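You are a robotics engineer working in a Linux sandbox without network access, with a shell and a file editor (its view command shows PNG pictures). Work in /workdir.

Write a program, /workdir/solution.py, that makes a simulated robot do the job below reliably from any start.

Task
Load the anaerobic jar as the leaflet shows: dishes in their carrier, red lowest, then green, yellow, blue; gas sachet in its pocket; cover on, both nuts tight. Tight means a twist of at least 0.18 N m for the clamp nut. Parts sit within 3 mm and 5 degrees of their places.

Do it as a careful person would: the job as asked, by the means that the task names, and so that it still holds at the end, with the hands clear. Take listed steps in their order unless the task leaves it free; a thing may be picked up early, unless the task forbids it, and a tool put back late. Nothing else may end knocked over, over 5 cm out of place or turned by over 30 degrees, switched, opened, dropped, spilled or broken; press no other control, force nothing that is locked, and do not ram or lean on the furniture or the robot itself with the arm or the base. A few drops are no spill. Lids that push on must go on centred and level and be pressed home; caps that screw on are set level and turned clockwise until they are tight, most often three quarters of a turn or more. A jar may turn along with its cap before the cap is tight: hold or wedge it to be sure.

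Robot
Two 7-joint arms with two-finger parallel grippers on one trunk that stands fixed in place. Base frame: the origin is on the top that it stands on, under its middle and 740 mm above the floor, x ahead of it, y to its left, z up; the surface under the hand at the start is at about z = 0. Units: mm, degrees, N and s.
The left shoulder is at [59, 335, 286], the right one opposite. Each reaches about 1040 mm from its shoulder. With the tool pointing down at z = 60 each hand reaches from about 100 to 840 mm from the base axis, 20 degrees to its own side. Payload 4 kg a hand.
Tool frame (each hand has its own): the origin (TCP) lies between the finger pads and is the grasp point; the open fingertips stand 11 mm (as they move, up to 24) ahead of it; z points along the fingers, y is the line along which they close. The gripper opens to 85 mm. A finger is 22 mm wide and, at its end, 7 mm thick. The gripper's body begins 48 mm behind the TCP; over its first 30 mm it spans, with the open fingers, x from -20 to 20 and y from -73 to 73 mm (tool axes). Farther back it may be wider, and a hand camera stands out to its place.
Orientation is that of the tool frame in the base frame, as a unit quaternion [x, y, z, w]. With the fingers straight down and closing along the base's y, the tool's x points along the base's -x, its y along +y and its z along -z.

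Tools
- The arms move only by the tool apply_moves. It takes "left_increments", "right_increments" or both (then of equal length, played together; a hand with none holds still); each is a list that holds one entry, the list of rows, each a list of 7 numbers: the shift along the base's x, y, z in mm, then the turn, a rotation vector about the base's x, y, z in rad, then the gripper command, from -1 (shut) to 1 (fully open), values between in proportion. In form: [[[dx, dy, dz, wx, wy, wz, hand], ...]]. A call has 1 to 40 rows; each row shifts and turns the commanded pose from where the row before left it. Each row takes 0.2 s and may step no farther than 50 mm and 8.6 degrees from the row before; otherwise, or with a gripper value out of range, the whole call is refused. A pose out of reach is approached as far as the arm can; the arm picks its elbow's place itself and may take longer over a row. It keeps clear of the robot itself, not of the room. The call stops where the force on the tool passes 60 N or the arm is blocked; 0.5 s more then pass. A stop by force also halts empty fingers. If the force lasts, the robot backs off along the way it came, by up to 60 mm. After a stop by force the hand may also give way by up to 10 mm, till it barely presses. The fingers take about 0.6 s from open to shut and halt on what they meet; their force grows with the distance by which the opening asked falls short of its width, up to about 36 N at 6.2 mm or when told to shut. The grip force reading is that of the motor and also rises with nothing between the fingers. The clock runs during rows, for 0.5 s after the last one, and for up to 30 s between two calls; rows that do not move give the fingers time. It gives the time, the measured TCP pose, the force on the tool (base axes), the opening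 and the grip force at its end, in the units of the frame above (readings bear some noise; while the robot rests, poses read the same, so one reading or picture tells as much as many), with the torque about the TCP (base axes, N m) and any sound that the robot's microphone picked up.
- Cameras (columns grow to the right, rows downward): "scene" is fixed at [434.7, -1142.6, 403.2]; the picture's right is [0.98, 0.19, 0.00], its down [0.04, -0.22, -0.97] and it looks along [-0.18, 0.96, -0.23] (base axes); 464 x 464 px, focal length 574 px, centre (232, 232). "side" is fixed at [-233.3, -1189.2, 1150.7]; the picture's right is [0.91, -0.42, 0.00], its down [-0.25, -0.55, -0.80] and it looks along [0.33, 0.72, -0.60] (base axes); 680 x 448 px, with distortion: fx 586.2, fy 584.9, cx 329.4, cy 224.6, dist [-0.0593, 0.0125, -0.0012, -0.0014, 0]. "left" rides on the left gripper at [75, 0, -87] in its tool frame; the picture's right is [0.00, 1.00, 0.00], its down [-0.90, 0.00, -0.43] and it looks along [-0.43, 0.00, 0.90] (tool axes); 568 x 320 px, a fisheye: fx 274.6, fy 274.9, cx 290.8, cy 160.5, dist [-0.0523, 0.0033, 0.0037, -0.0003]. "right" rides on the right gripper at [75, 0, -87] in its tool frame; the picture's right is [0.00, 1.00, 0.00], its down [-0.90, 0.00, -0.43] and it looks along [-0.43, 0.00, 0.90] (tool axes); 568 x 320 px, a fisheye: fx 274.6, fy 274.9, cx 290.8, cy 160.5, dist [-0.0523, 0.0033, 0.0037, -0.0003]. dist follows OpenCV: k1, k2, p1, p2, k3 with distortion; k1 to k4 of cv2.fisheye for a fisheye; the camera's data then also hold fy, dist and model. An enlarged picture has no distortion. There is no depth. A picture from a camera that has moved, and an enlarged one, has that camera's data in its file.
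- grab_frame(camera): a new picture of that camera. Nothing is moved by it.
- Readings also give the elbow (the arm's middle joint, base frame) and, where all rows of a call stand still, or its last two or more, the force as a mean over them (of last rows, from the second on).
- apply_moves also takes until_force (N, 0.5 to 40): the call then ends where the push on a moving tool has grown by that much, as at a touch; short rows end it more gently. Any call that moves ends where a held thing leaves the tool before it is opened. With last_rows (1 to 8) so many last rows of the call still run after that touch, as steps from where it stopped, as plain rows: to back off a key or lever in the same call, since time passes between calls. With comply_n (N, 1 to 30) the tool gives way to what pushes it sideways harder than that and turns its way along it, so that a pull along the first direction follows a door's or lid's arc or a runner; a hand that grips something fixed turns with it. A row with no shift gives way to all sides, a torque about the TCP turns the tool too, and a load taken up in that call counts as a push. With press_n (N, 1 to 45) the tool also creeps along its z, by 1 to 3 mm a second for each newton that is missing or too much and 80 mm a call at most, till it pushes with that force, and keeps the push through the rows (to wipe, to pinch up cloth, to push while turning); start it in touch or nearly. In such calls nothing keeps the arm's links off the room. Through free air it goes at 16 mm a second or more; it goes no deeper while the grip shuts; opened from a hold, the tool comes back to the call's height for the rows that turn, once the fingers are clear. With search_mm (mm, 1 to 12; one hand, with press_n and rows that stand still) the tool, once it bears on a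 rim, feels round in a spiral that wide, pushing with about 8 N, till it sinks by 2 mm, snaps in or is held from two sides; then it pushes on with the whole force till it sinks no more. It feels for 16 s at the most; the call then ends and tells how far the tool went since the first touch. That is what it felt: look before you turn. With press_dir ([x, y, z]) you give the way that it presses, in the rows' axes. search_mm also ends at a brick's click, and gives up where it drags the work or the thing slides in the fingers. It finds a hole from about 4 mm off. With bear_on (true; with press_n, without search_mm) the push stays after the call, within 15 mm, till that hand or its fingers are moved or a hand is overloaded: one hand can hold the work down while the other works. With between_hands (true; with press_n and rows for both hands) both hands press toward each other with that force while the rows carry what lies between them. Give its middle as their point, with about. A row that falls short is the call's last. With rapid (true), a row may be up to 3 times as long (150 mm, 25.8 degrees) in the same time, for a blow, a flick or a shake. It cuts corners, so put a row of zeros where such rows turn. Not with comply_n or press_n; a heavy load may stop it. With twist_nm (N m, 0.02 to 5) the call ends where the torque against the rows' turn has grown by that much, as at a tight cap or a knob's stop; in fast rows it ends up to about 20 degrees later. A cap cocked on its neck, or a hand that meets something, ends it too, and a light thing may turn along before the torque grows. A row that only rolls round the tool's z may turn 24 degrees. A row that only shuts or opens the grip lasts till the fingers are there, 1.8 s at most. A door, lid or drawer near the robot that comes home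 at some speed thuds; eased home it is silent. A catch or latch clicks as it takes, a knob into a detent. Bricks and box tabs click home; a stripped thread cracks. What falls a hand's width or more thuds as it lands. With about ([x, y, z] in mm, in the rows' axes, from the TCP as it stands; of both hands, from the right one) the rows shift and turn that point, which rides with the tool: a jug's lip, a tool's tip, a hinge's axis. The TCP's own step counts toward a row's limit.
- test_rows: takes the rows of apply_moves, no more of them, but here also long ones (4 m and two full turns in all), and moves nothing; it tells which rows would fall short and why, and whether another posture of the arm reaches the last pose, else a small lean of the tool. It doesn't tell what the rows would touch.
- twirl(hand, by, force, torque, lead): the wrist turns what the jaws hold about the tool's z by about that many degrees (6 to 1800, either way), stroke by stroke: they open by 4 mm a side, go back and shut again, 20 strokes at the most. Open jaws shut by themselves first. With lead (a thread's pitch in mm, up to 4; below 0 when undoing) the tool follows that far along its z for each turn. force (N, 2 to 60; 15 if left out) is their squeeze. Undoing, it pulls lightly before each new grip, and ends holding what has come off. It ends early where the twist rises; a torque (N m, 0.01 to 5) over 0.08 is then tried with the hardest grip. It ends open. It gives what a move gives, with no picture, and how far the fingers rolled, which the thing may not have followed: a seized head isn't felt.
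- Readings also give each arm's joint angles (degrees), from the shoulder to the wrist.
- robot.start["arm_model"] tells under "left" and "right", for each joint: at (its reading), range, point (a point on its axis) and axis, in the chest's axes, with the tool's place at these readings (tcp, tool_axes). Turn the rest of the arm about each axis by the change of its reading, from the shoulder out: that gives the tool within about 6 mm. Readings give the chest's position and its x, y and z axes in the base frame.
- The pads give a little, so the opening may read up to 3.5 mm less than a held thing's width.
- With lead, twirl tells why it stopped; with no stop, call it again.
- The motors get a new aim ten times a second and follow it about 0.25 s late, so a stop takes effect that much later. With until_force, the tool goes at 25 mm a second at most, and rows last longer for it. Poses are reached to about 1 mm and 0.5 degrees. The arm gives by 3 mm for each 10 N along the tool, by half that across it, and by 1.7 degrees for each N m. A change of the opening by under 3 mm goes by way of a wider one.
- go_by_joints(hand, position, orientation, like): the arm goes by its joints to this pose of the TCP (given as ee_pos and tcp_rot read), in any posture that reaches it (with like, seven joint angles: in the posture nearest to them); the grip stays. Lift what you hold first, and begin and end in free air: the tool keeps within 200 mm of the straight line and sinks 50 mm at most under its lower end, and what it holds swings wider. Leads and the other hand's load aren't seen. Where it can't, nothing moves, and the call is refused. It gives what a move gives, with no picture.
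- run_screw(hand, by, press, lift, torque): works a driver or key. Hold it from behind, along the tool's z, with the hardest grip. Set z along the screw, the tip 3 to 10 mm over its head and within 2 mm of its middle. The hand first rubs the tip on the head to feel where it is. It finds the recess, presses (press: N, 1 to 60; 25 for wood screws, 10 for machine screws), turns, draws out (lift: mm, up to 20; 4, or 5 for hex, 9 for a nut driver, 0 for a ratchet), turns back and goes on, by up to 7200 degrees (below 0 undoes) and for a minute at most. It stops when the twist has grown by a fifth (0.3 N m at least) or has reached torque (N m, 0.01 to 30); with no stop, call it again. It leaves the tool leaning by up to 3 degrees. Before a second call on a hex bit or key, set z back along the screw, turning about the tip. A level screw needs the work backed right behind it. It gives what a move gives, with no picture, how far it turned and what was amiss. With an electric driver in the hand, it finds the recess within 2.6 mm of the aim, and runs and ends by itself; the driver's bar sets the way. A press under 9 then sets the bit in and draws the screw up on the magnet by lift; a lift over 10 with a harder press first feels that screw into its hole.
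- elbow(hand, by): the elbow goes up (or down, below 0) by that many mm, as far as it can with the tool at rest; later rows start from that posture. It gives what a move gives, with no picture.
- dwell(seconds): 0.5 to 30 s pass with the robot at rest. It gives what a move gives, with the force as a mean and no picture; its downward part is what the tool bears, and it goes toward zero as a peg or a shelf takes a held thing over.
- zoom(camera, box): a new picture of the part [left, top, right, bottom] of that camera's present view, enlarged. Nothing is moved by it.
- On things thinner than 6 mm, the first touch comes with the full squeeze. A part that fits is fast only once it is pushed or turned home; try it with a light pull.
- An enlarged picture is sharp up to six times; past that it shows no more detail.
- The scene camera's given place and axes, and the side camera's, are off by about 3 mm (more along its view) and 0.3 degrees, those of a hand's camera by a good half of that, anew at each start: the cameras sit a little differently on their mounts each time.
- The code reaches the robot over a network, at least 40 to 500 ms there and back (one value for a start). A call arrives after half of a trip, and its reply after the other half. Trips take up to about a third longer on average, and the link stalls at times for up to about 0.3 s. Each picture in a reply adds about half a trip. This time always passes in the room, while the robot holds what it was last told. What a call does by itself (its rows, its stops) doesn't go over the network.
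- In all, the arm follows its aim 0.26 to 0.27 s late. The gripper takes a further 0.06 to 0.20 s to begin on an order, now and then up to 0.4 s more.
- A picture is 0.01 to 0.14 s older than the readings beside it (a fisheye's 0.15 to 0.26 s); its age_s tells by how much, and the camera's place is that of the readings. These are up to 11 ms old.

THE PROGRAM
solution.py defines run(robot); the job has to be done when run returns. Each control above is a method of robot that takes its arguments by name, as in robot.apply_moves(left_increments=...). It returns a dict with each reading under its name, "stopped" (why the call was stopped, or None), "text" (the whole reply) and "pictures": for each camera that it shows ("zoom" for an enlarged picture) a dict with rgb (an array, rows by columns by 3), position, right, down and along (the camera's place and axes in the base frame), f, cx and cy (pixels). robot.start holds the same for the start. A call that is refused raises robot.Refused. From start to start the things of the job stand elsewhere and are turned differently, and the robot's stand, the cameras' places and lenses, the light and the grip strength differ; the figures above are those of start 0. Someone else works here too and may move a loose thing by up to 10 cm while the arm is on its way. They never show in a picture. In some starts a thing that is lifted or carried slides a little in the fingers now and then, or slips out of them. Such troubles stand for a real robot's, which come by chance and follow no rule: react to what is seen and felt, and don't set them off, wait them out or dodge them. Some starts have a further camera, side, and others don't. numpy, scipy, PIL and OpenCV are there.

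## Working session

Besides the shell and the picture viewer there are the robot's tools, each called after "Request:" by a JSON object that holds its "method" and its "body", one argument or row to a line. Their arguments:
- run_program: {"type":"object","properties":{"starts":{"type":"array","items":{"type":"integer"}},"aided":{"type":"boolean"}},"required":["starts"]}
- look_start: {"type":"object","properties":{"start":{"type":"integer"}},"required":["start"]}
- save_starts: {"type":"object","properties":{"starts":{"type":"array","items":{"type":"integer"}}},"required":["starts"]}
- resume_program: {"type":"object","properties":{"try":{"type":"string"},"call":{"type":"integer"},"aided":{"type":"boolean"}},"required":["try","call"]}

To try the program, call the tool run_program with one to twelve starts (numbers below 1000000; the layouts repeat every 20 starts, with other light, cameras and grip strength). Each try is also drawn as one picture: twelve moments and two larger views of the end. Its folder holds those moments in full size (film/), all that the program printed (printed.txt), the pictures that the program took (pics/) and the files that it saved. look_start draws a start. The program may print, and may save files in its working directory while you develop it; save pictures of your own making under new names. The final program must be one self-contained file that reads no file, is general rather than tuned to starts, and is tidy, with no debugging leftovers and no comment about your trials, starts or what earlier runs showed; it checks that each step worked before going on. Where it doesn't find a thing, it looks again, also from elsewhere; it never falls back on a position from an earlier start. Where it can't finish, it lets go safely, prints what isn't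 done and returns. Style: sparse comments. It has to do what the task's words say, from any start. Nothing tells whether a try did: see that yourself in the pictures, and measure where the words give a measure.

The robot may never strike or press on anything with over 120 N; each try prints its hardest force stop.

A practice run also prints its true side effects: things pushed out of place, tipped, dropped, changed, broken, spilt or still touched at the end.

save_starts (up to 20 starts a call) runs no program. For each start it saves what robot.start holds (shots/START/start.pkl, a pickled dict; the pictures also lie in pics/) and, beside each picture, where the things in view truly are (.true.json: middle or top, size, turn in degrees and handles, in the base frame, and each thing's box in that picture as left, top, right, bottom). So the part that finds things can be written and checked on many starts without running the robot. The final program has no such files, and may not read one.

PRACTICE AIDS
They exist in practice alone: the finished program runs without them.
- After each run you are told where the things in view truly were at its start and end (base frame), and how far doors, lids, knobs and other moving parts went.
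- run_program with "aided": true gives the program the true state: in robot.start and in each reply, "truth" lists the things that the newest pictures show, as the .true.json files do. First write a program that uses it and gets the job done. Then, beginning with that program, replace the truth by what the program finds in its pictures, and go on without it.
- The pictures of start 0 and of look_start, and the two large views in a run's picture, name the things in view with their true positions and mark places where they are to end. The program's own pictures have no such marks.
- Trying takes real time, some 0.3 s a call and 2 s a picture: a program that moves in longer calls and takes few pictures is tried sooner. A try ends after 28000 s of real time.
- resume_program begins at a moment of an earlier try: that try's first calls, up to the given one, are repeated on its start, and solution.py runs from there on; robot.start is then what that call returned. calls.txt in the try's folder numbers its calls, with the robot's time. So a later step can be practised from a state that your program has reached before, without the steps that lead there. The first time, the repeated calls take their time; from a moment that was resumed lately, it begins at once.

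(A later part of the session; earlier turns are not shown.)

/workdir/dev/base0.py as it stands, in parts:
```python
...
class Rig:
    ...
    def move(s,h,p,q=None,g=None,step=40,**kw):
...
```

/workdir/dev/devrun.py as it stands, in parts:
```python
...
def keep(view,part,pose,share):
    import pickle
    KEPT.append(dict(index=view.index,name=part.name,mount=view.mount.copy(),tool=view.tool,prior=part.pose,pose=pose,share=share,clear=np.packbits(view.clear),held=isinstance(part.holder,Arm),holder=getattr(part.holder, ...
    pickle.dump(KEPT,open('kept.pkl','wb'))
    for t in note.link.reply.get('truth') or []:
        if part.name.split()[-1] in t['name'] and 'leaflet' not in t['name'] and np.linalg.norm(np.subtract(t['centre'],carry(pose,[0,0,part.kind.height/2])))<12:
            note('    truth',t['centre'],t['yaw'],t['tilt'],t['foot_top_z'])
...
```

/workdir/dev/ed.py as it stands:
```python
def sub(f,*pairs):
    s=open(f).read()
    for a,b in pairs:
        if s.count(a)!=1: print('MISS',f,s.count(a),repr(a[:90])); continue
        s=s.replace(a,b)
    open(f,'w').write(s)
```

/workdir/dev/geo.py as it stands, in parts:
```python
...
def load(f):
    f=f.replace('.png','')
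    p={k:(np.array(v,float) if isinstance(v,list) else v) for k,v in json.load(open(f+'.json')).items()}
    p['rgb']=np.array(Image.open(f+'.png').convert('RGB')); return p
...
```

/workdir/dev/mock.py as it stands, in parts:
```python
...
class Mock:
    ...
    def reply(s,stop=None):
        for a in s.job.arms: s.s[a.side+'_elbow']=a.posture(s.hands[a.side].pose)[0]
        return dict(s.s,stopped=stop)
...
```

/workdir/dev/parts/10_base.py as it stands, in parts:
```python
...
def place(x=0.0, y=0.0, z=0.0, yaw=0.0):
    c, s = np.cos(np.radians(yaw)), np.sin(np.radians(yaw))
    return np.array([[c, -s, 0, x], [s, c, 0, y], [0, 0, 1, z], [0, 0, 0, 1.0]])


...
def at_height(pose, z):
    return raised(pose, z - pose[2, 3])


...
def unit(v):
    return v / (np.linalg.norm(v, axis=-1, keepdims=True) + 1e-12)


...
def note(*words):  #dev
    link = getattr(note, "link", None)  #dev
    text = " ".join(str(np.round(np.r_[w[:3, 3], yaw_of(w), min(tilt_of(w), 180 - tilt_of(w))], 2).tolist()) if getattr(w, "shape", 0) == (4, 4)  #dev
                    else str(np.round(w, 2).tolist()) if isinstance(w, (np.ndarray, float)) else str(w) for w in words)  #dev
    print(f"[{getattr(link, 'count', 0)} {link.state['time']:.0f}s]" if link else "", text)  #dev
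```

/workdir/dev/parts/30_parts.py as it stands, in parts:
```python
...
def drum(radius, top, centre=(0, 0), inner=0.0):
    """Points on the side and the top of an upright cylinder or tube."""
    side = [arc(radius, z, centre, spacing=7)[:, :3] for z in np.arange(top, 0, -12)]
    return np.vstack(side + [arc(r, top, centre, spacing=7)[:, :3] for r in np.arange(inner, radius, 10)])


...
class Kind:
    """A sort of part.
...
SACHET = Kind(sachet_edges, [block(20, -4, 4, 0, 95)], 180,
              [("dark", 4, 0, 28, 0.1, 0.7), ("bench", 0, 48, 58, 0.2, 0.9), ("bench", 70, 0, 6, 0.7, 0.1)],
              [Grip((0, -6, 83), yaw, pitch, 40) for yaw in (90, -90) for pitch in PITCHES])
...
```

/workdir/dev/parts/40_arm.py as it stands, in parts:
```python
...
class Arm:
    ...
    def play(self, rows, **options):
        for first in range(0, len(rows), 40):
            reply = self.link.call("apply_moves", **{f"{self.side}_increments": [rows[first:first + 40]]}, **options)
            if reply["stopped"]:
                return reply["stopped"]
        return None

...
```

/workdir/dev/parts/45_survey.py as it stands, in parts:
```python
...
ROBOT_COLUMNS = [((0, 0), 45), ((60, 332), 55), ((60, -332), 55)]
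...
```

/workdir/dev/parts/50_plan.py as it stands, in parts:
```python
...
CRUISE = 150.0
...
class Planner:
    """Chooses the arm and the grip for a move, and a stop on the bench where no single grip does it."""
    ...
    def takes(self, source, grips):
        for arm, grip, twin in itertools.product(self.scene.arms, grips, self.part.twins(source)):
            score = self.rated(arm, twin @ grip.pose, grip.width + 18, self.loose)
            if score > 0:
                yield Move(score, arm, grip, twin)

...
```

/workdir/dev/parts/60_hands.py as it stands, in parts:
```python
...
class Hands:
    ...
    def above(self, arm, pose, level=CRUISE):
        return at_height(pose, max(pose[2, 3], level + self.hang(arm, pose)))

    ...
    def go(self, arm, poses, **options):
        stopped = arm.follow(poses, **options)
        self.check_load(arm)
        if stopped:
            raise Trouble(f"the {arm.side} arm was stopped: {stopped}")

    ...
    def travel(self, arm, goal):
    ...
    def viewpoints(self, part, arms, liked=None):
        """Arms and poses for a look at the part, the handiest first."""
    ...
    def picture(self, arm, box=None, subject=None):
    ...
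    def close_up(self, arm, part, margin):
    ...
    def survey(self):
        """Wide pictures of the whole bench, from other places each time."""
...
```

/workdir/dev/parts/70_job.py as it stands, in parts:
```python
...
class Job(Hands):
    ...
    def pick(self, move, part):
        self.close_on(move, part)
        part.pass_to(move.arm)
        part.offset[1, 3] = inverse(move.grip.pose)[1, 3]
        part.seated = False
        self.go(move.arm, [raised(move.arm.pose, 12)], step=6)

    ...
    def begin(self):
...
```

```bash
cd /workdir/dev; cat devrun.py caps.py build_dev.sh dv.py ed.py; cat mock.py
```

```text
KEPT=[]
def keep(view,part,pose,share):
    import pickle
    KEPT.append(dict(index=view.index,name=part.name,mount=view.mount.copy(),tool=view.tool,prior=part.pose,pose=pose,share=share,clear=np.packbits(view.clear),held=isinstance(part.holder,Arm),holder=getattr(part.holder,'name',None)))
    pickle.dump(KEPT,open('kept.pkl','wb'))
    for t in note.link.reply.get('truth') or []:
        if part.name.split()[-1] in t['name'] and 'leaflet' not in t['name'] and np.linalg.norm(np.subtract(t['centre'],carry(pose,[0,0,part.kind.height/2])))<12:
            note('    truth',t['centre'],t['yaw'],t['tilt'],t['foot_top_z'])
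_run=run
def run(robot):
    import sys,traceback
    out=sys.stdout; sys.stdout=open('log.txt','w',buffering=1); np.set_printoptions(suppress=True,linewidth=200)
    try: _run(robot)
    except Exception: traceback.print_exc(file=sys.stdout)
    sys.stdout=out
    for l in open('log.txt'):
        if not l.startswith('['): print(l.rstrip()[:160])
MOST_TROUBLES,MOST_REPEATS=8,3
#!/bin/bash
cd /workdir/dev
cat parts/*.py devrun.py "$@" > ../solution.py
python3 -m py_compile ../solution.py
import json,glob,os,sys,pickle
from PIL import Image, ImageDraw
_here=os.path.dirname(os.path.abspath(__file__))
for _f in sorted(glob.glob(_here+'/parts/*.py')): exec(compile(open(_f).read(),_f,'exec'))
np.set_printoptions(suppress=True,linewidth=200,precision=2)
TRUTH={int(k):v for k,v in json.load(open(_here+'/truth.json')).items()}
def loadview(f,mount=None,opening=85.0):
    f=f.replace('.png','')
    p=json.load(open(f+'.json')); p['rgb']=np.array(Image.open(f+'.png').convert('RGB'))
    cam=place(*p['position']); cam[:3,:3]=np.column_stack([p[k] for k in ('right','down','along')])
    rel=place(75,0,-87); rel[:3,:3]=np.column_stack([[0,1,0],[-0.9024,0,-0.4309],[-0.4309,0,0.9024]])
    v=View(p,np.zeros(6) if mount is None else mount,cam@inverse(rel),opening); v.name=f; return v
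def overlay(view,shape,pose,up=1,col=(0,255,0)):
    im=Image.fromarray(view.rgb.astype(np.uint8)); im=im.resize((im.size[0]*up,im.size[1]*up),Image.BICUBIC); d=ImageDraw.Draw(im)
    e,px,n,s=drawn(view,shape,pose)
    for u in (px+0.5)*up-0.5: d.rectangle([u[0],u[1],u[0]+1,u[1]+1],fill=col)
    return im
def grid(ims,out,cols=3,size=None):
    if size: ims=[i.resize((size,int(size*i.size[1]/i.size[0])),Image.LANCZOS) for i in ims]
    w=max(i.size[0] for i in ims); h=max(i.size[1] for i in ims)
    M=Image.new('RGB',(w*cols,h*((len(ims)+cols-1)//cols)))
    for k,i in enumerate(ims): M.paste(i,(k%cols*w,k//cols*h))
    M.save(out)
def show(p): return np.r_[p[:3,3],yaw_of(p),tilt_of(p)]
def ortho(view,pose,z,x0,x1,y0,y1,res,ticks=10):
    U,V=np.meshgrid(np.arange(x0,x1,res),np.arange(y1,y0,-res))
    im=Image.fromarray(view.sample(view.project(carry(pose,np.stack([U,V,np.full_like(U,z)],-1)))).clip(0,255).astype(np.uint8))
    d=ImageDraw.Draw(im)
    if ticks:
        for x in np.arange(np.ceil(x0/ticks)*ticks,x1,ticks):
            d.text(((x-x0)/res,0),str(int(x)),fill=(255,255,0))
            for y in np.arange(np.ceil(y0/ticks)*ticks,y1,ticks): d.rectangle([(x-x0)/res,(y1-y)/res,(x-x0)/res+1,(y1-y)/res+1],fill=(0,255,0))
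        for y in np.arange(np.ceil(y0/ticks)*ticks,y1,ticks): d.text((0,(y1-y)/res),str(int(y)),fill=(255,255,0))
    return im
def geofit(views,make,g0,pose,free=FLAT,ranges=(2,1,0.7,0.5),mounts=()):
    # make(g) -> shape; fits the geometry dict too
    keys=list(g0); g=dict(g0); free=list(free)
    for w in ranges:
        data=[]
        for v in views:
            eye=carry(inverse(pose),v.camera[:3,3]); E=make(g)(eye)
            tagged=np.column_stack([E,np.arange(len(E))])
            pts,found,n,st=trace(v,lambda e:E,pose,w)
            idx=[int(np.argmin(np.abs(E[:,:3]-p).sum(1))) for p in pts]
            D=[]
            for k in keys:
                for eps in (1e-4,-1e-4):
                    E2=make({**g,k:g[k]+eps})(eye)
                    if len(E2)==len(E): break
                D.append((E2[idx,:3]-E[idx,:3])/eps)
            data.append((v,pts,np.array(D).reshape(len(keys),len(pts),3),found,n,st))
        def res(x):
            c=np.zeros(6); c[free]=x[:len(free)]; P=pose@shift(c); dg=x[len(free):len(free)+len(keys)]; out=[]
            ms=x[len(free)+len(keys):].reshape(-1,6)
            for v,pts,D,found,n,st in data:
                m=next((ms[i] for i,mm in enumerate(mounts) if mm is v.mount),None)
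                out.append(np.sum((v.project(carry(P,pts+np.tensordot(dg,D,1)),m)-found)*n,1)*np.sqrt(st))
            return np.concatenate(out)
        x0=np.r_[np.zeros(len(free)+len(keys)),np.ravel(mounts)]
        prior=np.r_[np.full(len(free)+len(keys),0.05),np.tile([.3,.3,.3,3,3,3],len(mounts))]
        Jm=np.column_stack([(res(x0+0.01*e)-res(x0))/0.01 for e in np.eye(len(x0))]); x=x0
        for wd in w*np.array([1,.7,.5,.3,.25,.25,.25]):
            m=res(x); Wt=Jm.T/(1+(m/wd)**2)**2
            x=x-np.linalg.solve(Wt@Jm+np.diag(prior**2),Wt@m+prior**2*x)
        class r: pass
        r.x=x; r.fun=res(x)
        c=np.zeros(6); c[free]=r.x[:len(free)]; pose=pose@shift(c)
        for i,k in enumerate(keys): g[k]+=r.x[len(free)+i]
        for i,m in enumerate(mounts): m[:]=r.x[len(free)+len(keys):].reshape(-1,6)[i]
    print('pose',show(pose),'mad',np.median(np.abs(r.fun)).round(3),{k:round(float(v),2) for k,v in g.items()},*mounts)
    return pose,g
def shots(d): return sorted([f for f in glob.glob(d+'/pics/*.png') if not os.path.basename(f).startswith('000_')],key=lambda f:int(os.path.basename(f).split('_')[0]))
def kept(run):
    d=glob.glob(f'{_here}/../runs/{run:03d}_*')[0] if isinstance(run,int) else f'{_here}/../runs/{run}'
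    out=[]
    for k in pickle.load(open(d+'/kept.pkl','rb')):
        fs=shots(d)[k['index']-1:k['index']]
        if not fs: continue
        v=loadview(fs[0],k['mount']); v.tool=k['tool']; v.clear=np.unpackbits(k['clear'])[:v.clear.size].reshape(v.clear.shape)
        k['view']=v; k['run']=os.path.basename(d); out.append(k)
    return out
def kind_of(name): return DISHES[name.split()[0]] if 'dish' in name else {'jar':JAR,'carrier':CARRIER,'sachet':SACHET,'cover':COVER,'nut':NUT}[name.split()[-1]]
def sheet(ks,cols=5,size=320,out='../pics/m.png',edges=True):
    ims=[]
    for k in ks:
        im=overlay(k['view'],kind_of(k['name']).edges,k['pose']) if edges and k['pose'] is not None else Image.fromarray(k['view'].rgb.astype(np.uint8))
        im.thumbnail((size,size),Image.LANCZOS); ImageDraw.Draw(im).text((2,2),f"{k['run'][:3]} {k['index']} {k['name']} {k['share']:.2f}",fill=(255,255,0)); ims.append(im)
    grid(ims,out,cols)
def multifit(items,make,g0,ranges=(2,1.2,0.8,0.6,0.5)):
    # items: dicts with views, pose, free, tag ; make(g,tag)->shape
    keys=list(g0); g=dict(g0)
    for w in ranges:
        rows=[]; off=len(keys); cols=[]
        for it in items:
            cols.append(off); off+=len(it['free'])
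        Js,rs,ws=[],[],[]
        for it,c0 in zip(items,cols):
            for v in it['views']:
                pose=it['pose']; eye=carry(inverse(pose),v.camera[:3,3]); E=make(g,it.get('tag'))(eye)
                pts,found,n,st=trace(v,lambda e:E,pose,w)
                idx=cKDTree(E[:,:3]).query(pts)[1]
                f=lambda P,X:np.sum((v.project(carry(P,X))-found)*n,1)
                r=f(pose,pts); J=np.zeros((len(r),off))
                for i,k in enumerate(keys):
                    for eps in (1e-4,-1e-4):
                        E2=make({**g,k:g[k]+eps},it.get('tag'))(eye)
                        if len(E2)==len(E): break
                    J[:,i]=(f(pose,E2[idx,:3])-r)/eps
                for i,a in enumerate(it['free']):
                    c=np.zeros(6); c[a]=0.01; J[:,c0+i]=(f(pose@shift(c),pts)-r)/0.01
                Js.append(J); rs.append(r); ws.append(st)
        J,r,st=np.vstack(Js),np.concatenate(rs),np.concatenate(ws); x=np.zeros(off); prior=np.full(off,0.15)
        for wd in w*np.array([1,.7,.5,.3,.25,.25,.25]):
            m=r+J@x; Wt=J.T*(st/(1+(m/wd)**2)**2)
            x=x-np.linalg.solve(Wt@J+np.diag(prior**2),Wt@m+prior**2*x)
        for i,k in enumerate(keys): g[k]+=x[i]
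        for it,c0 in zip(items,cols):
            c=np.zeros(6); c[list(it['free'])]=x[c0:c0+len(it['free'])]; it['pose']=it['pose']@shift(c)
    m=r+J@x
    print('mad',np.median(np.abs(m[st>.5])).round(3),'share',np.mean(st*(np.abs(m)<.45)).round(2),{k:round(float(v),2) for k,v in g.items()})
    return g
def sub(f,*pairs):
    s=open(f).read()
    for a,b in pairs:
        if s.count(a)!=1: print('MISS',f,s.count(a),repr(a[:90])); continue
        s=s.replace(a,b)
    open(f,'w').write(s)
import sys,pickle,json,os,time,random,numpy as np
from scipy.spatial.transform import Rotation as R
os.makedirs(f'/tmp/mock{os.getpid()}',exist_ok=True); os.chdir(f'/tmp/mock{os.getpid()}')
G={}; exec(compile(open('/workdir/solution.py').read(),'solution.py','exec'),G)
globals().update({k:G[k] for k in 'place inverse apart yaw_of carry drum Part at_height'.split()})
TRUTH=json.load(open('/workdir/dev/truth.json')); CHAOS=float(os.environ.get('CHAOS',0))
NAMES={'jar':'jar','carrier':'carrier','red dish':'red','green dish':'green','yellow dish':'yellow','blue dish':'blue','sachet stand':'sachet','cover':'cover','first nut':'nut1','second nut':'nut2'}
W=dict(dish=56.2,carrier=10.9,sachet=39.9,cover=27.9,nut=26)
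class Hand:
    def __init__(s,m,side): s.m,s.side=m,side
    @property
    def pose(s):
        T=np.eye(4); T[:3,3]=s.m.s[s.side+'_ee_pos']; T[:3,:3]=R.from_quat(s.m.s[s.side+'_tcp_rot']).as_matrix(); return T
class Mock:
    class Refused(Exception): pass
    def __init__(s,i):
        s.start=pickle.load(open(f'/workdir/shots/{i%20}/start.pkl','rb')); s.s={k:v for k,v in s.start.items() if k not in('pictures','arm_model')}; s.pics=0; s.T=T=TRUTH[str(i%20)]
        s.w=G['Scene']([]); s.by={p.name:p for p in s.w.parts}; s.hands={k:Hand(s,k) for k in('left','right')}; s.rng=random.Random(i); s.thread={}; s.events=[]
        for n,k in NAMES.items(): s.by[n].offset=place(*T[k][:2],0,T[k][2])
    def support(s,p):
        w=s.w; P=p.pose; best=(0,None)
        if p in w.dishes and apart(P,w.carrier.pose)<9: best=(w.carrier.pose[2,3]+3+15*len(w.riders(w.carrier)),w.carrier)
        if p is w.sachet and apart(P,w.stand.pose)<5: best=(5,w.stand)
        if apart(P,w.jar.pose)<90: best=(136.3 if p in w.nuts else 118 if p is w.cover else 8,w.jar)
        return best
    def drop(s,p):
        z,h=s.support(p); P=p.pose; p.holder=None; p.offset=place(*P[:2,3],z,yaw_of(P)); p.pass_to(h)
        if p in s.w.nuts and h: s.thread[p]=133.5; p.offset[2,3]=133.5
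    def apply_moves(s,**k):
        stop=t0=None
        for side,h in s.hands.items():
            rows=k.get(side+'_increments',[[]])[0]; assert len(rows)<=40
            for r in rows:
                assert np.linalg.norm(r[:3])<=50 and np.degrees(np.linalg.norm(r[3:6]))<=(24 if not any(r[:2]) else 8.6) and abs(r[6])<=1,r
                s.s[side+'_ee_pos']=list(np.add(s.s[side+'_ee_pos'],r[:3])); s.s[side+'_tcp_rot']=list((R.from_rotvec(r[3:6])*R.from_quat(s.s[side+'_tcp_rot'])).as_quat())
                s.s['time']+=max(0.2,np.linalg.norm(r[:3])/25 if 'until_force' in k else 0); s.s[side+'_wrist_torque']=[0,0,0]
                p=next((p for p in s.w.parts if p.holder is h),None)
                if r[6]>-1:
                    s.s[side+'_width']=(r[6]+1)*42.5
                    if p: s.drop(p)
                elif not p:
                    c=[q for q in s.w.parts if q.kind.grips and min(np.linalg.norm((q.pose@g.pose-h.pose)[:3,3]) for g in q.kind.grips[:12])<13]
                    s.s[side+'_width']=W[c[-1].name.split()[-1]] if c else 0
                    if c and c[-1] in s.thread:
                        n=c[-1]; s.thread[n]+=np.degrees(r[5])/360; n.offset=at_height(n.offset@place(yaw=np.degrees(r[5])),max(127,s.thread[n])); tq=max(0,127-s.thread[n])*2; t0=tq if t0 is None else t0; s.s[side+'_wrist_torque']=[0,0,tq]
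                        if tq-t0>k.get('twist_nm',9): stop='twist'; break
                    elif c: c[-1].pass_to(h)
                elif r[2]<0 and 'until_force' in k and p.pose[2,3]<s.support(p)[0]:
                    s.s[side+'_ee_pos'][2]+=s.support(p)[0]-p.pose[2,3]; stop='force'; break
                elif r[2]>10 and p is not s.w.sachet and s.rng.random()<CHAOS*0.04 and s.support(p)[1] is None:
                    s.drop(p); s.s[side+'_width']=0; stop='left'; s.events.append('slip '+p.name); break
            if len(rows)>8 and s.rng.random()<CHAOS*0.02:
                p=s.rng.choice([p for p in s.w.parts if p.holder is None])
                for _ in range(30):
                    P=place(s.rng.uniform(-70,70),s.rng.uniform(-70,70))@p.pose@place(yaw=s.rng.uniform(-30,30))
                    if 120<P[0,3]<470 and abs(P[1,3])<300 and all(apart(P,q.pose)>q.kind.radius+p.kind.radius+25 for q in s.w.parts if q is not p and q.holder is None): p.offset=P; s.events.append('moved '+p.name); break
            s.s[side+'_ft_force']=[0,0,k.get('press_n',0)]
        s.s['time']+=0.8; return s.reply(stop)
    def reply(s,stop=None):
        for a in s.job.arms: s.s[a.side+'_elbow']=a.posture(s.hands[a.side].pose)[0]
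        return dict(s.s,stopped=stop)
    def go_by_joints(s,hand,position,orientation,like): s.s[hand+'_ee_pos']=position; s.s[hand+'_tcp_rot']=orientation; s.s['time']+=4; return s.reply()
    def elbow(s,**k): return s.reply()
    def test_rows(s,**k): return {'every row is in reach':1}
    def zoom(s,camera,box=(0,0,5,5)):
        s.pics+=1; assert 0<=box[0]<box[2]<=568 and 0<=box[1]<box[3]<=320,box
        T=s.hands[camera].pose; p=dict(rgb=np.zeros((8,8,3)),position=T[:3,:3]@[75,0,-87]+T[:3,3],right=T[:3,1],down=T[:3,:3]@[-.9024,0,-.4309],along=T[:3,:3]@[-.4309,0,.9024],f=300,cx=284,cy=284)
        return {'pictures':{'zoom':p,camera:p}}
    grab_frame=zoom
def match(self,view,part,spread,turned,free=None,bare=False):
    self.scene.shape(part,bare)(np.array([50.,60,200]))
    if part.name=='stud': return True
    for q in m.w.parts:
        if q.kind is part.kind and np.linalg.norm((q.pose-part.pose)[:3,3])<spread+3:
            P=min(q.twins(q.pose),key=lambda t:abs(G['wrap'](yaw_of(t)-yaw_of(part.pose))))
            if abs(G['wrap'](yaw_of(P)-yaw_of(part.pose)))<turned+6: self.scene.note_place(part,P); return True
    return False
class Chart:
    def __init__(s,v): pass
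    def candidates(s,signs,lift=0): return [(1.0,place(*p.pose[:2,3]+[2,-3])) for p in m.w.parts if p.kind.signs and p.kind.signs[0]==signs[0] and abs(p.pose[2,3]-lift)<6]
    def surroundings(s,parts):
        pts=[drum(r,330,at) for at,r in G['ROBOT_COLUMNS']]
        if 'leaflet' in m.T: pts.append(carry(place(*m.T['leaflet'][:2],0,m.T['leaflet'][2]),[(x,-99-float(os.environ.get('NEAR',0))+150*t,15+265*t) for x in np.arange(-215,216,10) for t in np.linspace(0,1,30)]))
        if os.environ.get('PESS'):
            L=m.T.get('leaflet',[710,0,-90]); pts.append(carry(place(*L[:2],0,L[2]),[(x,y,z) for x in np.arange(-215,216,10) for y in (-99,-60,-20) for z in range(0,346,15)]))
            pts.append([(x,y,z) for x in (575,610,650) for y in range(-540,-250,10) for z in range(0,346,15)])
            pts.append([(x,530,z) for x in range(0,720,10) for z in range(0,346,15)])
        return np.vstack(pts)
G['Hands'].match=match; G['Chart']=Chart; G['fit']=lambda v,e,p,*a,**k:(p,0.9); G['keep']=lambda *a:0
init=G['Job'].__init__
def ini(self,robot): init(self,robot); robot.job=self
G['Job'].__init__=ini
for i in map(int,sys.argv[1:]):
    m=Mock(i); t=time.time(); print('==',i); G['run'](m); L=open('log.txt').read(); os.system(f'cp log.txt /tmp/mocklog{i}.txt')
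    ok=all(d.holder is m.w.carrier and abs(yaw_of(d.offset))<3 for d in m.w.dishes) and all(p.holder is m.w.jar for p in (m.w.carrier,m.w.sachet,m.w.cover,*m.w.nuts)) and all(v<126.9 for v in m.thread.values())
    print('  ',ok,round(m.s['time']),'s',m.pics,'pics',m.job.link.count,'calls',L.count('detour'),'detours',L.count('carrier first'),round(time.time()-t),m.events)
```

View /workdir/start0/pics/000_side.png

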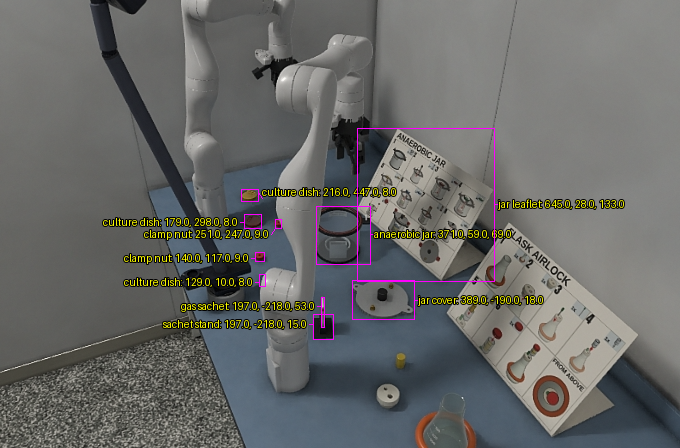

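```bash
cd /workdir; ls; ls runs; ls runs/022_start49; grep -vE " at \[|lower|guesses|truth|elbow" runs/022_start49/log.txt | cut -c1-220 | tail -70
```

```text
__pycache__
dev
pics
runs
shots
solution.py
start0
002_start0
003_start0
004_start0
005_start0
006_start0
007_start0
007_start14
008_start0
008_start14
009_start3
010_start3
011_start3
012_start3
013_start20
013_start21
013_start22
013_start23
013_start25
013_start26
013_start27
013_start32
013_start33
013_start34
014_start15
015_start41
016_start42
017_start42
018_start43
019_start44
020_start45
021_start46
021_start47
022_start49
022_start57
calls.txt
film
film.png
kept.pkl
log.txt
pics
printed.txt
solution.py
[205 299s] aim blue dish [0.0, 0.0, 48.0, -0.0, 0.0] [2.12]
[209 306s] match carrier pic 40 [313.92, 147.12, 0.0, -174.49, 0.0] share 0.98 [0.98, 0.98, 0.48, 0.43] was [314.0, 146.93, 0.0, -174.06, 0.0]
[212 310s] in hand blue dish pic 41 moved [-1.04, 0.2, -0.09] [0.04, -0.18, -0.24] share 0.86
[219 321s]    STOP apply_moves stopped in row 8 (left hand): the force on the tool changed by as much as was asked; the commanded pose now li
[219 321s] left blue dish -0.21
[223 326s] match carrier pic 42 [313.88, 147.06, 0.0, -174.21, 0.0] share 0.88 [0.87, 0.88, 0.57, 0.58] was [313.92, 147.12, 0.0, -174.49, 0.0]
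[223 326s] match blue dish pic 42 [314.0, 147.28, 48.0, -174.46, 0.0] share 1.0 [1.0, 1.0, 0.55, 0.49] was [313.88, 147.06, 48.0, -174.21, 0.0]
[223 326s] seated blue dish [-0.15, -0.21, 0.0, -0.25, 0.0]
[223 326s] plan carrier 0.93 ('right', 0)
[231 342s] match carrier pic 43 [314.33, 146.93, 0.0, -174.53, 0.0] share 0.96 [0.96, 0.95, 0.53, 0.47] was [313.88, 147.06, 0.0, -174.21, 0.0]
[235 348s] closed 10.8 [-0.6, -0.5, 0.1] 23.9 [317.1, 112.6, 107.3, -174.27, 0.26]
[236 349s] aim carrier [0.0, -14.2, 8.0, -0.0, 0.0] [2.89]
[238 351s]    STOP apply_moves stopped in row 8 (right hand): the held thing left the tool; the commanded pose is now the measured one
Trying again: the carrier slipped out of the fingers.
[276 399s] match carrier pic 52 [321.63, 98.87, 0.0, -172.07, 0.0] share 0.7 [0.43, 0.7, 0.49, 0.46] was [324.0, 99.0, 0.0, 0.0, 0.0]
[276 399s] plan carrier 0.93 ('right', 0)
[283 414s] match carrier pic 53 [321.56, 98.61, 0.0, -173.02, 0.0] share 0.66 [0.66, 0.66, 0.51, 0.35] was [321.63, 98.87, 0.0, -172.07, 0.0]
[287 419s] closed 10.6 [-0.5, -0.2, 0.3] 24.1 [326.0, 63.8, 106.6, -172.66, 0.11]
[288 420s] aim carrier [0.0, -14.2, 8.0, -0.0, 0.0] [2.87]
[291 424s] match jar pic 54 [459.94, 85.03, 0.0, -95.01, 0.0] share 0.97 [0.96, 0.97, 0.32, 0.33] was [459.77, 84.71, 0.0, -95.01, 0.0]
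[294 427s] in hand carrier pic 55 moved [6.7, -0.07, 1.45] [-0.01, -0.56, 0.28] share 0.59
[298 437s]    STOP apply_moves stopped in row 4 (right hand): the force on the tool changed by as much as was asked; the commanded pose now l
[298 437s] left carrier 7.9
Trying again: the carrier did not come to its seat.
[299 443s] aim carrier [0.0, -14.2, 8.0, -0.0, 0.0] [2.87]
[302 445s] match jar pic 56 [459.89, 84.88, 0.0, -94.94, 0.0] share 0.96 [0.96, 0.95, 0.59, 0.69] was [459.94, 85.03, 0.0, -95.01, 0.0]
[305 448s] in hand carrier pic 57 moved [7.02, -0.08, 0.82] [-0.12, -0.61, -0.03] share 0.61
[310 460s]    STOP apply_moves stopped in row 8 (right hand): the force on the tool changed by as much as was asked; the commanded pose now l
[310 460s] left carrier -1.13
[314 464s] match jar pic 58 [459.56, 84.7, 0.0, -95.06, 0.0] share 0.83 [0.83, 0.83, 0.27, 0.82] was [459.89, 84.88, 0.0, -94.94, 0.0]
[314 464s] match carrier pic 58 [448.35, 89.84, 8.0, -109.6, 0.0] share 0.63 [0.39, 0.63, 0.25, 0.29] was [445.42, 85.95, 8.0, -95.06, 0.0]
[314 464s] seated carrier [-4.13, 2.58, 0.0, -14.54, 0.0]
Trying again: the carrier does not sit right.
[314 464s] plan carrier 0.88 ('left', 0)
[321 478s] match carrier pic 59 [448.09, 90.02, 7.76, -108.61, 0.0] share 0.7 [0.7, 0.54, 0.47, 0.5] was [448.35, 89.84, 8.0, -109.6, 0.0]
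[325 483s] closed 10.9 [0.1, -1.2, 2.6] 23.5 [481.4, 79.1, 116.5, 71.77, 0.36]
[326 484s] aim carrier [0.0, -14.2, 8.0, -0.0, 0.0] [2.94]
[329 488s] match jar pic 60 [459.54, 84.71, 0.0, -94.98, 0.0] share 0.98 [0.98, 0.98, 0.74, 0.98] was [459.56, 84.7, 0.0, -95.06, 0.0]
[332 490s] in hand carrier pic 61 moved [-0.91, -1.5, -4.81] [0.07, -2.4, -4.24] share 0.6
[336 500s]    STOP apply_moves stopped in row 5 (left hand): the force on the tool changed by as much as was asked; the commanded pose now li
[336 500s] left carrier 7.43
Trying again: the carrier did not come to its seat.
[341 513s] in hand carrier pic 62 moved [-0.39, -0.66, 1.18] [-0.34, 0.77, 0.28] share 0.54
[343 517s]    STOP apply_moves stopped in row 3 (left hand): the force on the tool changed by as much as was asked; the commanded pose now li
Trying again: something is in the way of the carrier.
[347 527s] in hand carrier pic 63 moved [-3.17, 0.71, 3.5] [0.24, 1.04, 3.32] share 0.53
[349 530s]    STOP apply_moves stopped in row 3 (left hand): the force on the tool changed by as much as was asked; the commanded pose now li
Trying again: something is in the way of the carrier.
[353 540s] in hand carrier pic 64 moved [-1.21, -0.39, 1.03] [-0.15, 1.76, 1.5] share 0.51
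[355 544s]    STOP apply_moves stopped in row 3 (left hand): the force on the tool changed by as much as was asked; the commanded pose now li
Trying again: something is in the way of the carrier.
[359 554s] in hand carrier pic 65 moved [-1.18, -0.71, 0.98] [-0.07, 1.81, 1.49] share 0.5
[361 558s]    STOP apply_moves stopped in row 4 (left hand): the force on the tool changed by as much as was asked; the commanded pose now li
While clearing away: something is in the way of the carrier.
[367 574s] in hand carrier pic 66 moved [-3.02, 0.8, 3.74] [0.07, 0.55, 4.01] share 0.51
[369 577s]    STOP apply_moves stopped in row 3 (left hand): the force on the tool changed by as much as was asked; the commanded pose now li
While clearing away: something is in the way of the carrier.
[373 587s] in hand carrier pic 67 moved [-2.61, 0.94, 4.08] [0.2, 0.43, 4.08] share 0.52
[375 591s]    STOP apply_moves stopped in row 3 (left hand): the force on the tool changed by as much as was asked; the commanded pose now li
While clearing away: something is in the way of the carrier.
[379 601s] in hand carrier pic 68 moved [-2.96, 1.27, 7.23] [0.15, 5.07, 0.99] share 0.54
[380 604s]    STOP apply_moves stopped in row 7 (left hand): the force on the tool changed by as much as was asked; the commanded pose now li
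While clearing away: something is in the way of the carrier.
[384 613s] in hand carrier pic 69 moved [-2.66, 1.64, 7.03] [0.09, 5.08, 1.89] share 0.56
[385 616s]    STOP apply_moves stopped in row 7 (left hand): the force on the tool changed by as much as was asked; the commanded pose now li
While clearing away: something is in the way of the carrier.
[389 625s] in hand carrier pic 70 moved [-2.94, 1.69, 6.87] [0.15, 5.23, 2.38] share 0.54
[390 628s]    STOP apply_moves stopped in row 7 (left hand): the force on the tool changed by as much as was asked; the commanded pose now li
While clearing away: something is in the way of the carrier.
Not done: the carrier is not in its place; the sachet is not in its place; the cover is not in its place; the first nut is not in its place; the second nut is not in its place; the first nut is not tight; the second nut 
```

```bash
cd /workdir/dev; cat nut_test2.py | head -60; python3 - <<'E'
import json
T=json.load(open('truth.json'))
for k in ('0','3','5','8'): print(k,T[k])
E
cat ../shots/0/pics/000_scene.true.json | head -c 1800
```

```text
def run(robot):
    import sys,traceback,pickle
    sys.stdout=open('log.txt','w',buffering=1); np.set_printoptions(suppress=True,linewidth=200)
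    now=dict(robot.start)
    class R:
        start=pickle.load(open('/workdir/shots/3/start.pkl','rb'))
        def __getattr__(s,n): return getattr(robot,n)
    job=Job(R()); job.link.state.update(now); arm=job.arms[1]; arm.grip=-0.1
    def rep(t):
        r=job.link.reply
        note(t,arm.pose,'q7',arm.reading('joint angles')[6],arm.opening,arm.reading('ft_force'),arm.reading('wrist_torque'),{k:v for k,v in r.items() if ('allow' in k or 'mean' in k) and 'right' in k})
    def roll(by,step,grip,dz=0):
        n=int(np.ceil(abs(by)/step)); return [[0,0,dz/n,0,0,-np.radians(by/n),grip]]*n
    try:
        rep('start')
        r=job.link.call('elbow',hand='right',by=200); rep('elbow'); print(arm.reading('elbow'),arm.posture(arm.pose))
        x,y,z=429.9,-18.6,164.5
        arm.follow([tool(x,y,z,yaw_of(arm.pose))],step=3); rep('down')
        q7=arm.reading('joint angles')[6]
        arm.play(roll(-30*round((q7+105)/30),23.9,arm.grip)); rep('back')
        for k in range(10):
            arm.set_opening(0); rep('shut')
            st=None
            if k<5: st=arm.play(roll(210,23.9,-1,-0.58),twist_nm=0.1); rep('turned'); turned=210
            else:
                turned=0
                while turned<210 and not st:
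                    st=arm.play(roll(15,5,-1,-0.04)+arm.still(2)); turned+=15; rep('  step')
                    if abs(arm.reading('wrist_torque')[2])>0.33: st='tight'
            if st: break
            z-=0.58; arm.set_opening(35); arm.play(roll(-210,23.9,arm.grip)); arm.follow([tool(x,y,z,yaw_of(arm.pose))],step=3); rep('back')
        arm.set_opening(36); rep('open')
        r=job.link.call('twirl',hand='right',by=360,force=25,torque=0.26,lead=1.0); rep('twirl'); print(r['text'][-400:])
    except Exception: traceback.print_exc(file=sys.stdout)
0 {'jar': [371.0, 59.0, 155.0], 'carrier': [330.6, 259.2, -156.0], 'red': [179.0, 298.0, -133.0], 'green': [314.0, 355.0, -22.0], 'yellow': [216.0, 447.0, 126.0], 'blue': [129.0, 10.0, -147.0], 'sachet': [197.0, -218.0, -112.0], 'cover': [389.0, -190.0, -58.0], 'nut1': [251.0, 247.0, -98.0], 'nut2': [140.0, 117.0, 98.0], 'leaflet': [645.0, 28.0, -82.0], 'L': [377.6, 504.2, 316.9]}
3 {'jar': [348.0, -30.0, -172.0], 'carrier': [137.7, -24.8, 130.0], 'red': [374.0, 326.0, -109.0], 'green': [264.0, 164.0, -3.0], 'yellow': [25.0, 175.0, 38.0], 'blue': [211.0, -234.0, -66.0], 'sachet': [167.0, -338.0, -95.0], 'cover': [378.0, -325.0, -56.0], 'nut1': [307.0, 102.0, -165.0], 'nut2': [154.0, 71.0, 120.0], 'leaflet': [648.0, -134.0, -91.0], 'L': [467.3, 277.4, 342.0]}
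5 {'jar': [349.0, 13.0, -84.0], 'carrier': [165.1, 178.8, 143.0], 'red': [202.0, 317.0, 160.0], 'green': [491.0, 144.0, 72.0], 'yellow': [179.0, 18.0, -155.0], 'blue': [289.0, -203.0, -100.0], 'sachet': [251.0, -308.0, -118.0], 'cover': [449.0, -294.0, -84.0], 'nut1': [271.0, 170.0, -96.0], 'nut2': [94.0, 9.0, -84.0], 'leaflet': [707.0, -26.0, -96.0], 'L': [481.8, 251.6, 307.5]}
8 {'jar': [300.0, 86.0, -93.0], 'carrier': [464.4, 97.7, -48.0], 'red': [305.0, 292.0, 2.0], 'green': [101.0, 8.0, -153.0], 'yellow': [166.0, 308.0, 153.0], 'blue': [206.0, -60.0, -78.0], 'sachet': [182.0, -232.0, -122.0], 'cover': [394.0, -191.0, 59.0], 'nut1': [185.0, 219.0, -126.0], 'nut2': [117.0, -82.0, -166.0], 'leaflet': [662.0, 60.0, -88.0], 'L': [422.5, 428.5, 358.1]}
{"time_s": 0.0, "things": [{"name": "anaerobic jar", "centre": [371.0, 59.0, 69.0], "size": [188.0, 144.0, 138.0], "yaw": 155.0, "tilt": 0, "foot_top_z": [0.0, 138.0], "box": [269, 220, 352, 297]}, {"name": "dish carrier", "centre": [332.0, 256.0, 50.0], "size": [68.0, 75.0, 100.0], "yaw": -156.0, "tilt": 0, "foot_top_z": [0.0, 100.0], "box": [283, 224, 310, 264]}, {"name": "culture dish", "centre": [179.0, 298.0, 8.0], "size": [57.0, 57.0, 15.0], "yaw": -133.0, "tilt": 0, "foot_top_z": [0.0, 15.0], "box": [230, 246, 251, 256]}, {"name": "culture dish", "centre": [314.0, 355.0, 8.0], "size": [57.0, 57.0, 15.0], "yaw": -22.0, "tilt": 0, "foot_top_z": [0.0, 15.0], "box": [283, 244, 299, 253]}, {"name": "culture dish", "centre": [216.0, 447.0, 8.0], "size": [57.0, 57.0, 15.0], "yaw": 126.0, "tilt": 0, "foot_top_z": [0.0, 15.0], "box": [252, 233, 272, 243]}, {"name": "culture dish", "centre": [129.0, 10.0, 8.0], "size": [57.0, 57.0, 15.0], "yaw": -147.0, "tilt": 0, "foot_top_z": [0.0, 15.0], "box": [181, 277, 208, 291]}, {"name":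 "gas sachet", "centre": [197.0, -218.0, 53.0], "size": [40.0, 8.0, 95.0], "yaw": -112.0, "tilt": 0, "foot_top_z": [5.0, 100.0], "box": [190, 274, 207, 319]}, {"name": "jar cover", "centre": [389.0, -190.0, 18.0], "size": [190.0, 144.0, 36.0], "yaw": -58.0, "tilt": 0, "foot_top_z": [0.0, 36.0], "box": [268, 308, 351, 353]}, {"name": "clamp nut", "centre": [251.0, 247.0, 9.0], "size": [26.0, 26.0, 17.0], "yaw": -98.0, "tilt": 0, "foot_top_z": [0.0, 17.0], "box": [259, 252, 270, 261]}, {"name": "clamp nut", "centre": [140.0, 117.0, 9.0], "size": [26.0, 26.0, 17.0], "yaw": 98.0, "tilt": 0, "foot_top_z": [0.0, 17.0], "box": [204, 264, 216, 274]}, {"name": "jar leaflet", "centre": [645.0, 28.0, 133.0], "size": [420.0, 193.0, 265.0], "yaw": -82.0, "tilt":
```

```bash
cd /workdir/dev; cat > drop_test.py <<'E'
T3={'jar': [348.0, -30.0, -172.0], 'carrier': [137.7, -24.8, 130.0], 'red dish': [374.0, 326.0, -109.0], 'green dish': [264.0, 164.0, -3.0], 'yellow dish': [25.0, 175.0, 38.0], 'blue dish': [211.0, -234.0, -66.0], 'sachet stand': [167.0, -338.0, -95.0], 'cover': [378.0, -325.0, -56.0], 'first nut': [307.0, 102.0, -165.0], 'second nut': [154.0, 71.0, 120.0]}
def _run(robot):
    job=Job(robot); sc=job.scene
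    for p in sc.parts:
        if p.name in T3: p.offset=place(*T3[p.name][:2],0,T3[p.name][2]); p.lost=False
    sc.surroundings=np.vstack([drum(r,330,at) for at,r in ROBOT_COLUMNS])
    job.begin()
    def truth(part,near):
        ts=[t for t in job.link.reply.get('truth') or [] if part.name.split()[-1]==t['name'].split()[-1]]
        return min(ts,key=lambda t:np.linalg.norm(np.subtract(t['centre'][:2],near)),default=None)
    rng=np.random.default_rng(1)
    for part,n,spot in ((sc.nuts[0],7,(450,180)),(sc.nuts[1],7,(230,290)),(sc.sachet,1,(250,-130)),(sc.cover,2,(400,-270))):
        for k in range(n):
            pl=Planner(sc,part); move=max(pl.takes(part.pose,part.kind.grips),key=lambda m:m.score-m.grip.cost)
            job.pick(move,part); arm=move.arm
            way=np.r_[unit(rng.normal(size=2)),0]
            start=job.above(arm,place(*(np.array(spot)-45*way[:2]-arm.pose[:2,3]))@arm.pose,CRUISE if k%3!=2 else 70)
            job.travel(arm,start)
            v=22 if k%3==0 else 8
            g=2*(part.grip.width+20)/85-1
            rows=[[*map(float,way*v),0,0,0,-1.0]]*1+[[*map(float,way*v),0,0,0,g]]*3+[[0.0]*6+[g]]*8
            arm.grip=g; arm.play(rows)
            part.holder=None; part.offset=place(*spot)
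            job.go(arm,[at_height(arm.pose,260)])
            job.picture(arm); t=truth(part,spot); note('DROP',part.name,k,'from',start,t)
            if t is None: break
            part.offset=place(*t['centre'][:2],0,t['yaw'])
            if t['tilt']>8:
                kind=part.kind; part.kind=Kind(None,[drum(55 if kind is SACHET else 14,16)],360)
                for a,pose in job.viewpoints(part,[arm])[:30:6]:
                    job.travel(a,pose); view=job.close_up(a,part,14); keep(view,part,part.pose,1.0); note('pic',view.index,truth(part,spot))
                break
    job.survey()
E
./build_dev.sh drop_test.py
```

```text
(no output)
```

Request:
{"method": "run_program", "body": {
  "starts": [3],
  "aided": true
}}

```text
start 3: the program ran to its end; ended at 55 s after 30 calls; force stops 0; side effects: anaer nut1 is still touched; picture: runs/023_start3/film.png
truly, at the start (base frame, mm): anaerobic jar middle [348.0, -30.0, 69.0], turned -172.0 degrees; dish carrier middle [135.0, -27.0, 50.0], turned 130.0 degrees; culture dish middle [374.0, 326.0, 8.0], turned -109.0 degrees; culture dish middle [264.0, 164.0, 8.0], turned -3.0 degrees; culture dish middle [25.0, 175.0, 8.0], turned 38.0 degrees; culture dish middle [211.0, -234.0, 8.0], turned -66.0 degrees; gas sachet middle [167.0, -338.0, 53.0], turned -95.0 degrees; jar cover middle [378.0, -325.0, 18.0], turned -56.0 degrees; clamp nut middle [307.0, 102.0, 9.0], turned -165.0 degrees; clamp nut middle [154.0, 71.0, 9.0], turned 120.0 degrees; jar leaflet middle [648.0, -134.0, 133.0], turned -91.0 degrees
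truly, at the end (base frame, mm): anaerobic jar middle [348.0, -30.0, 69.0], turned -172.0 degrees; dish carrier middle [135.0, -27.0, 50.0], turned 130.0 degrees; culture dish middle [374.0, 326.0, 8.0], turned -109.0 degrees; culture dish middle [264.0, 164.0, 8.0], turned -3.0 degrees; culture dish middle [25.0, 175.0, 8.0], turned 38.0 degrees; culture dish middle [211.0, -234.0, 8.0], turned -66.0 degrees; gas sachet middle [167.0, -338.0, 53.0], turned -95.0 degrees; jar cover middle [378.0, -325.0, 18.0], turned -56.0 degrees; clamp nut middle [503.0, 318.0, 12.0], turned 159.0 degrees; clamp nut middle [153.0, 71.0, 20.0], turned 120.0 degrees; sachet stand middle [167.0, -338.0, 15.0], turned -95.0 degrees
Traceback (most recent call last):
  File "solution.py", line 1702, in run
    try: _run(robot)
         ~~~~^^^^^^^
  File "solution.py", line 1724, in _run
    job.travel(arm,start)
    ~~~~~~~~~~^^^^^^^^^^^
  File "solution.py", line 1051, in travel
    self.glide(arm, goal)
    ~~~~~~~~~~^^^^^^^^^^^
  File "solution.py", line 1037, in glide
    way = self.route(arm, goal)
  File "solution.py", line 1017, in route
    raise Trouble(f"the {arm.side} hand has no way there")
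<run_path>.Trouble: the right hand has no way there
```

```bash
cd /workdir; grep -vE " at \[|lower|guesses|elbow" runs/023_start3/log.txt | cut -c1-330 | head -40
```

```text
[3 7s] unwound [279.9, 399.6, 399.6, 89.92, 0.16] [-6.9, -11.8, 8.2, 99.7, 1.6, 92.1, 105.1]
[4 10s] unwound [279.9, -400.1, 400.2, -89.84, 0.16] [-4.6, -12.0, 9.9, 99.7, 2.0, 92.1, 104.5]
[8 19s] match first nut pic 1 [305.41, 100.88, 0.0, -38.34, 0.0] share 0.72 [0.72, 0.72, 0.72, 0.13] was [307.0, 102.0, 0.0, -45.0, 0.0]
[8 19s]     truth [307.0, 102.0, 9.0] -165.0 0 [0.0, 17.0]
[12 26s] closed 25.7 [-0.1, -0.1, 0.0] 34.1 [305.7, 100.6, 30.8, -23.54, 0.32]
[18 37s] DROP first nut 0 from [432.55, 138.52, 175.8, -23.54, 0.32] {'name': 'clamp nut', 'centre': [503.0, 318.0, 12.0], 'size': [26.0, 26.0, 17.0], 'yaw': 159.0, 'tilt': 90, 'foot_top_z': [-5.0, 29.0]}
[22 46s] match second nut pic 3 [153.71, 73.12, 0.0, -142.93, 0.0] share 0.75 [0.73, 0.73, 0.72, 0.75] was [154.0, 71.0, 0.0, -150.0, 0.0]
[22 46s]     truth [154.0, 71.0, 9.0] 120.0 0 [0.0, 17.0]
[26 53s] closed 24.0 [-0.1, -0.6, 0.8] 33.7 [154.2, 72.9, 30.5, -128.41, 0.11]
Traceback (most recent call last):
  File "solution.py", line 1702, in run
    try: _run(robot)
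         ~~~~^^^^^^^
  File "solution.py", line 1724, in _run
    job.travel(arm,start)
    ~~~~~~~~~~^^^^^^^^^^^
  File "solution.py", line 1051, in travel
    self.glide(arm, goal)
    ~~~~~~~~~~^^^^^^^^^^^
  File "solution.py", line 1037, in glide
    way = self.route(arm, goal)
  File "solution.py", line 1017, in route
    raise Trouble(f"the {arm.side} hand has no way there")
<run_path>.Trouble: the right hand has no way there
```

```bash
cd /workdir/dev; python3 - <<'E'
from ed import sub
sub('drop_test.py',
("move=max(pl.takes(part.pose,part.kind.grips),key=lambda m:m.score-m.grip.cost)","move=max(pl.takes(part.pose,part.kind.grips),key=lambda m:m.score-m.grip.cost+(m.arm.outward*spot[1]>0))"),
("job.viewpoints(part,[arm])[:30:6]","job.viewpoints(part,job.arms)[:30:6]"),
("            start=job.above(arm,place(*(np.array(spot)-45*way[:2]-arm.pose[:2,3]))@arm.pose,CRUISE if k%3!=2 else 70)\n",
 "            start=max((job.above(arm,place(*(np.array(spot)-45*way[:2]),0,yw)@place(*-arm.pose[:2,3])@arm.pose,CRUISE if k%3!=2 else 70) for yw in range(0,360,30)),key=arm.reach)\n"),
("((sc.nuts[0],7,(450,180)),(sc.nuts[1],7,(230,290)),(sc.sachet,1,(250,-130)),(sc.cover,2,(400,-270)))","((sc.nuts[0],7,(450,180)),(sc.nuts[1],7,(250,260)),(sc.cover,2,(420,-250)),(sc.sachet,1,(270,-330)))"),
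)
E
./build_dev.sh drop_test.py
```

```text
(no output)
```

Request:
{"method": "run_program", "body": {
  "starts": [3],
  "aided": true
}}

```text
start 3: the program ran to its end; ended at 302 s after 176 calls; force stops 0; side effects: none; picture: runs/024_start3/film.png
truly, at the start (base frame, mm): anaerobic jar middle [348.0, -30.0, 69.0], turned -172.0 degrees; dish carrier middle [135.0, -27.0, 50.0], turned 130.0 degrees; culture dish middle [374.0, 326.0, 8.0], turned -109.0 degrees; culture dish middle [264.0, 164.0, 8.0], turned -3.0 degrees; culture dish middle [25.0, 175.0, 8.0], turned 38.0 degrees; culture dish middle [211.0, -234.0, 8.0], turned -66.0 degrees; gas sachet middle [167.0, -338.0, 53.0], turned -95.0 degrees; jar cover middle [378.0, -325.0, 18.0], turned -56.0 degrees; clamp nut middle [307.0, 102.0, 9.0], turned -165.0 degrees; clamp nut middle [154.0, 71.0, 9.0], turned 120.0 degrees; jar leaflet middle [648.0, -134.0, 133.0], turned -91.0 degrees
truly, at the end (base frame, mm): anaerobic jar middle [348.0, -30.0, 69.0], turned -172.0 degrees; dish carrier middle [135.0, -27.0, 50.0], turned 130.0 degrees; culture dish middle [374.0, 326.0, 8.0], turned -109.0 degrees; culture dish middle [261.0, 167.0, 8.0], turned -5.0 degrees; culture dish middle [25.0, 175.0, 8.0], turned 38.0 degrees; culture dish middle [211.0, -234.0, 8.0], turned -66.0 degrees; gas sachet middle [167.0, -338.0, 53.0], turned -95.0 degrees; jar cover middle [425.0, -256.0, 18.0], turned -56.0 degrees; clamp nut middle [162.0, 119.0, 9.0], turned -34.0 degrees; clamp nut middle [251.0, 245.0, 9.0], turned 25.0 degrees; jar leaflet middle [648.0, -134.0, 133.0], turned -91.0 degrees; sachet stand middle [167.0, -338.0, 15.0], turned -95.0 degrees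; float bell middle [320.0, -510.0, 18.0], turned -90.0 degrees
Traceback (most recent call last):
  File "solution.py", line 1702, in run
    try: _run(robot)
         ~~~~^^^^^^^
  File "solution.py", line 1721, in _run
    job.pick(move,part); arm=move.arm
    ~~~~~~~~^^^^^^^^^^^
  File "solution.py", line 1289, in pick
    self.close_on(move, part)
    ~~~~~~~~~~~~~^^^^^^^^^^^^
  File "solution.py", line 1265, in close_on
    self.find(part, [arm], spread=25, turned=30, sides=2)
    ~~~~~~~~~^^^^^^^^^^^^^^^^^^^^^^^^^^^^^^^^^^^^^^^^^^^^
  File "solution.py", line 1138, in find
    raise Trouble(f"the {part.name} is not where it was expected")
<run_path>.Trouble: the cover is not where it was expected
```

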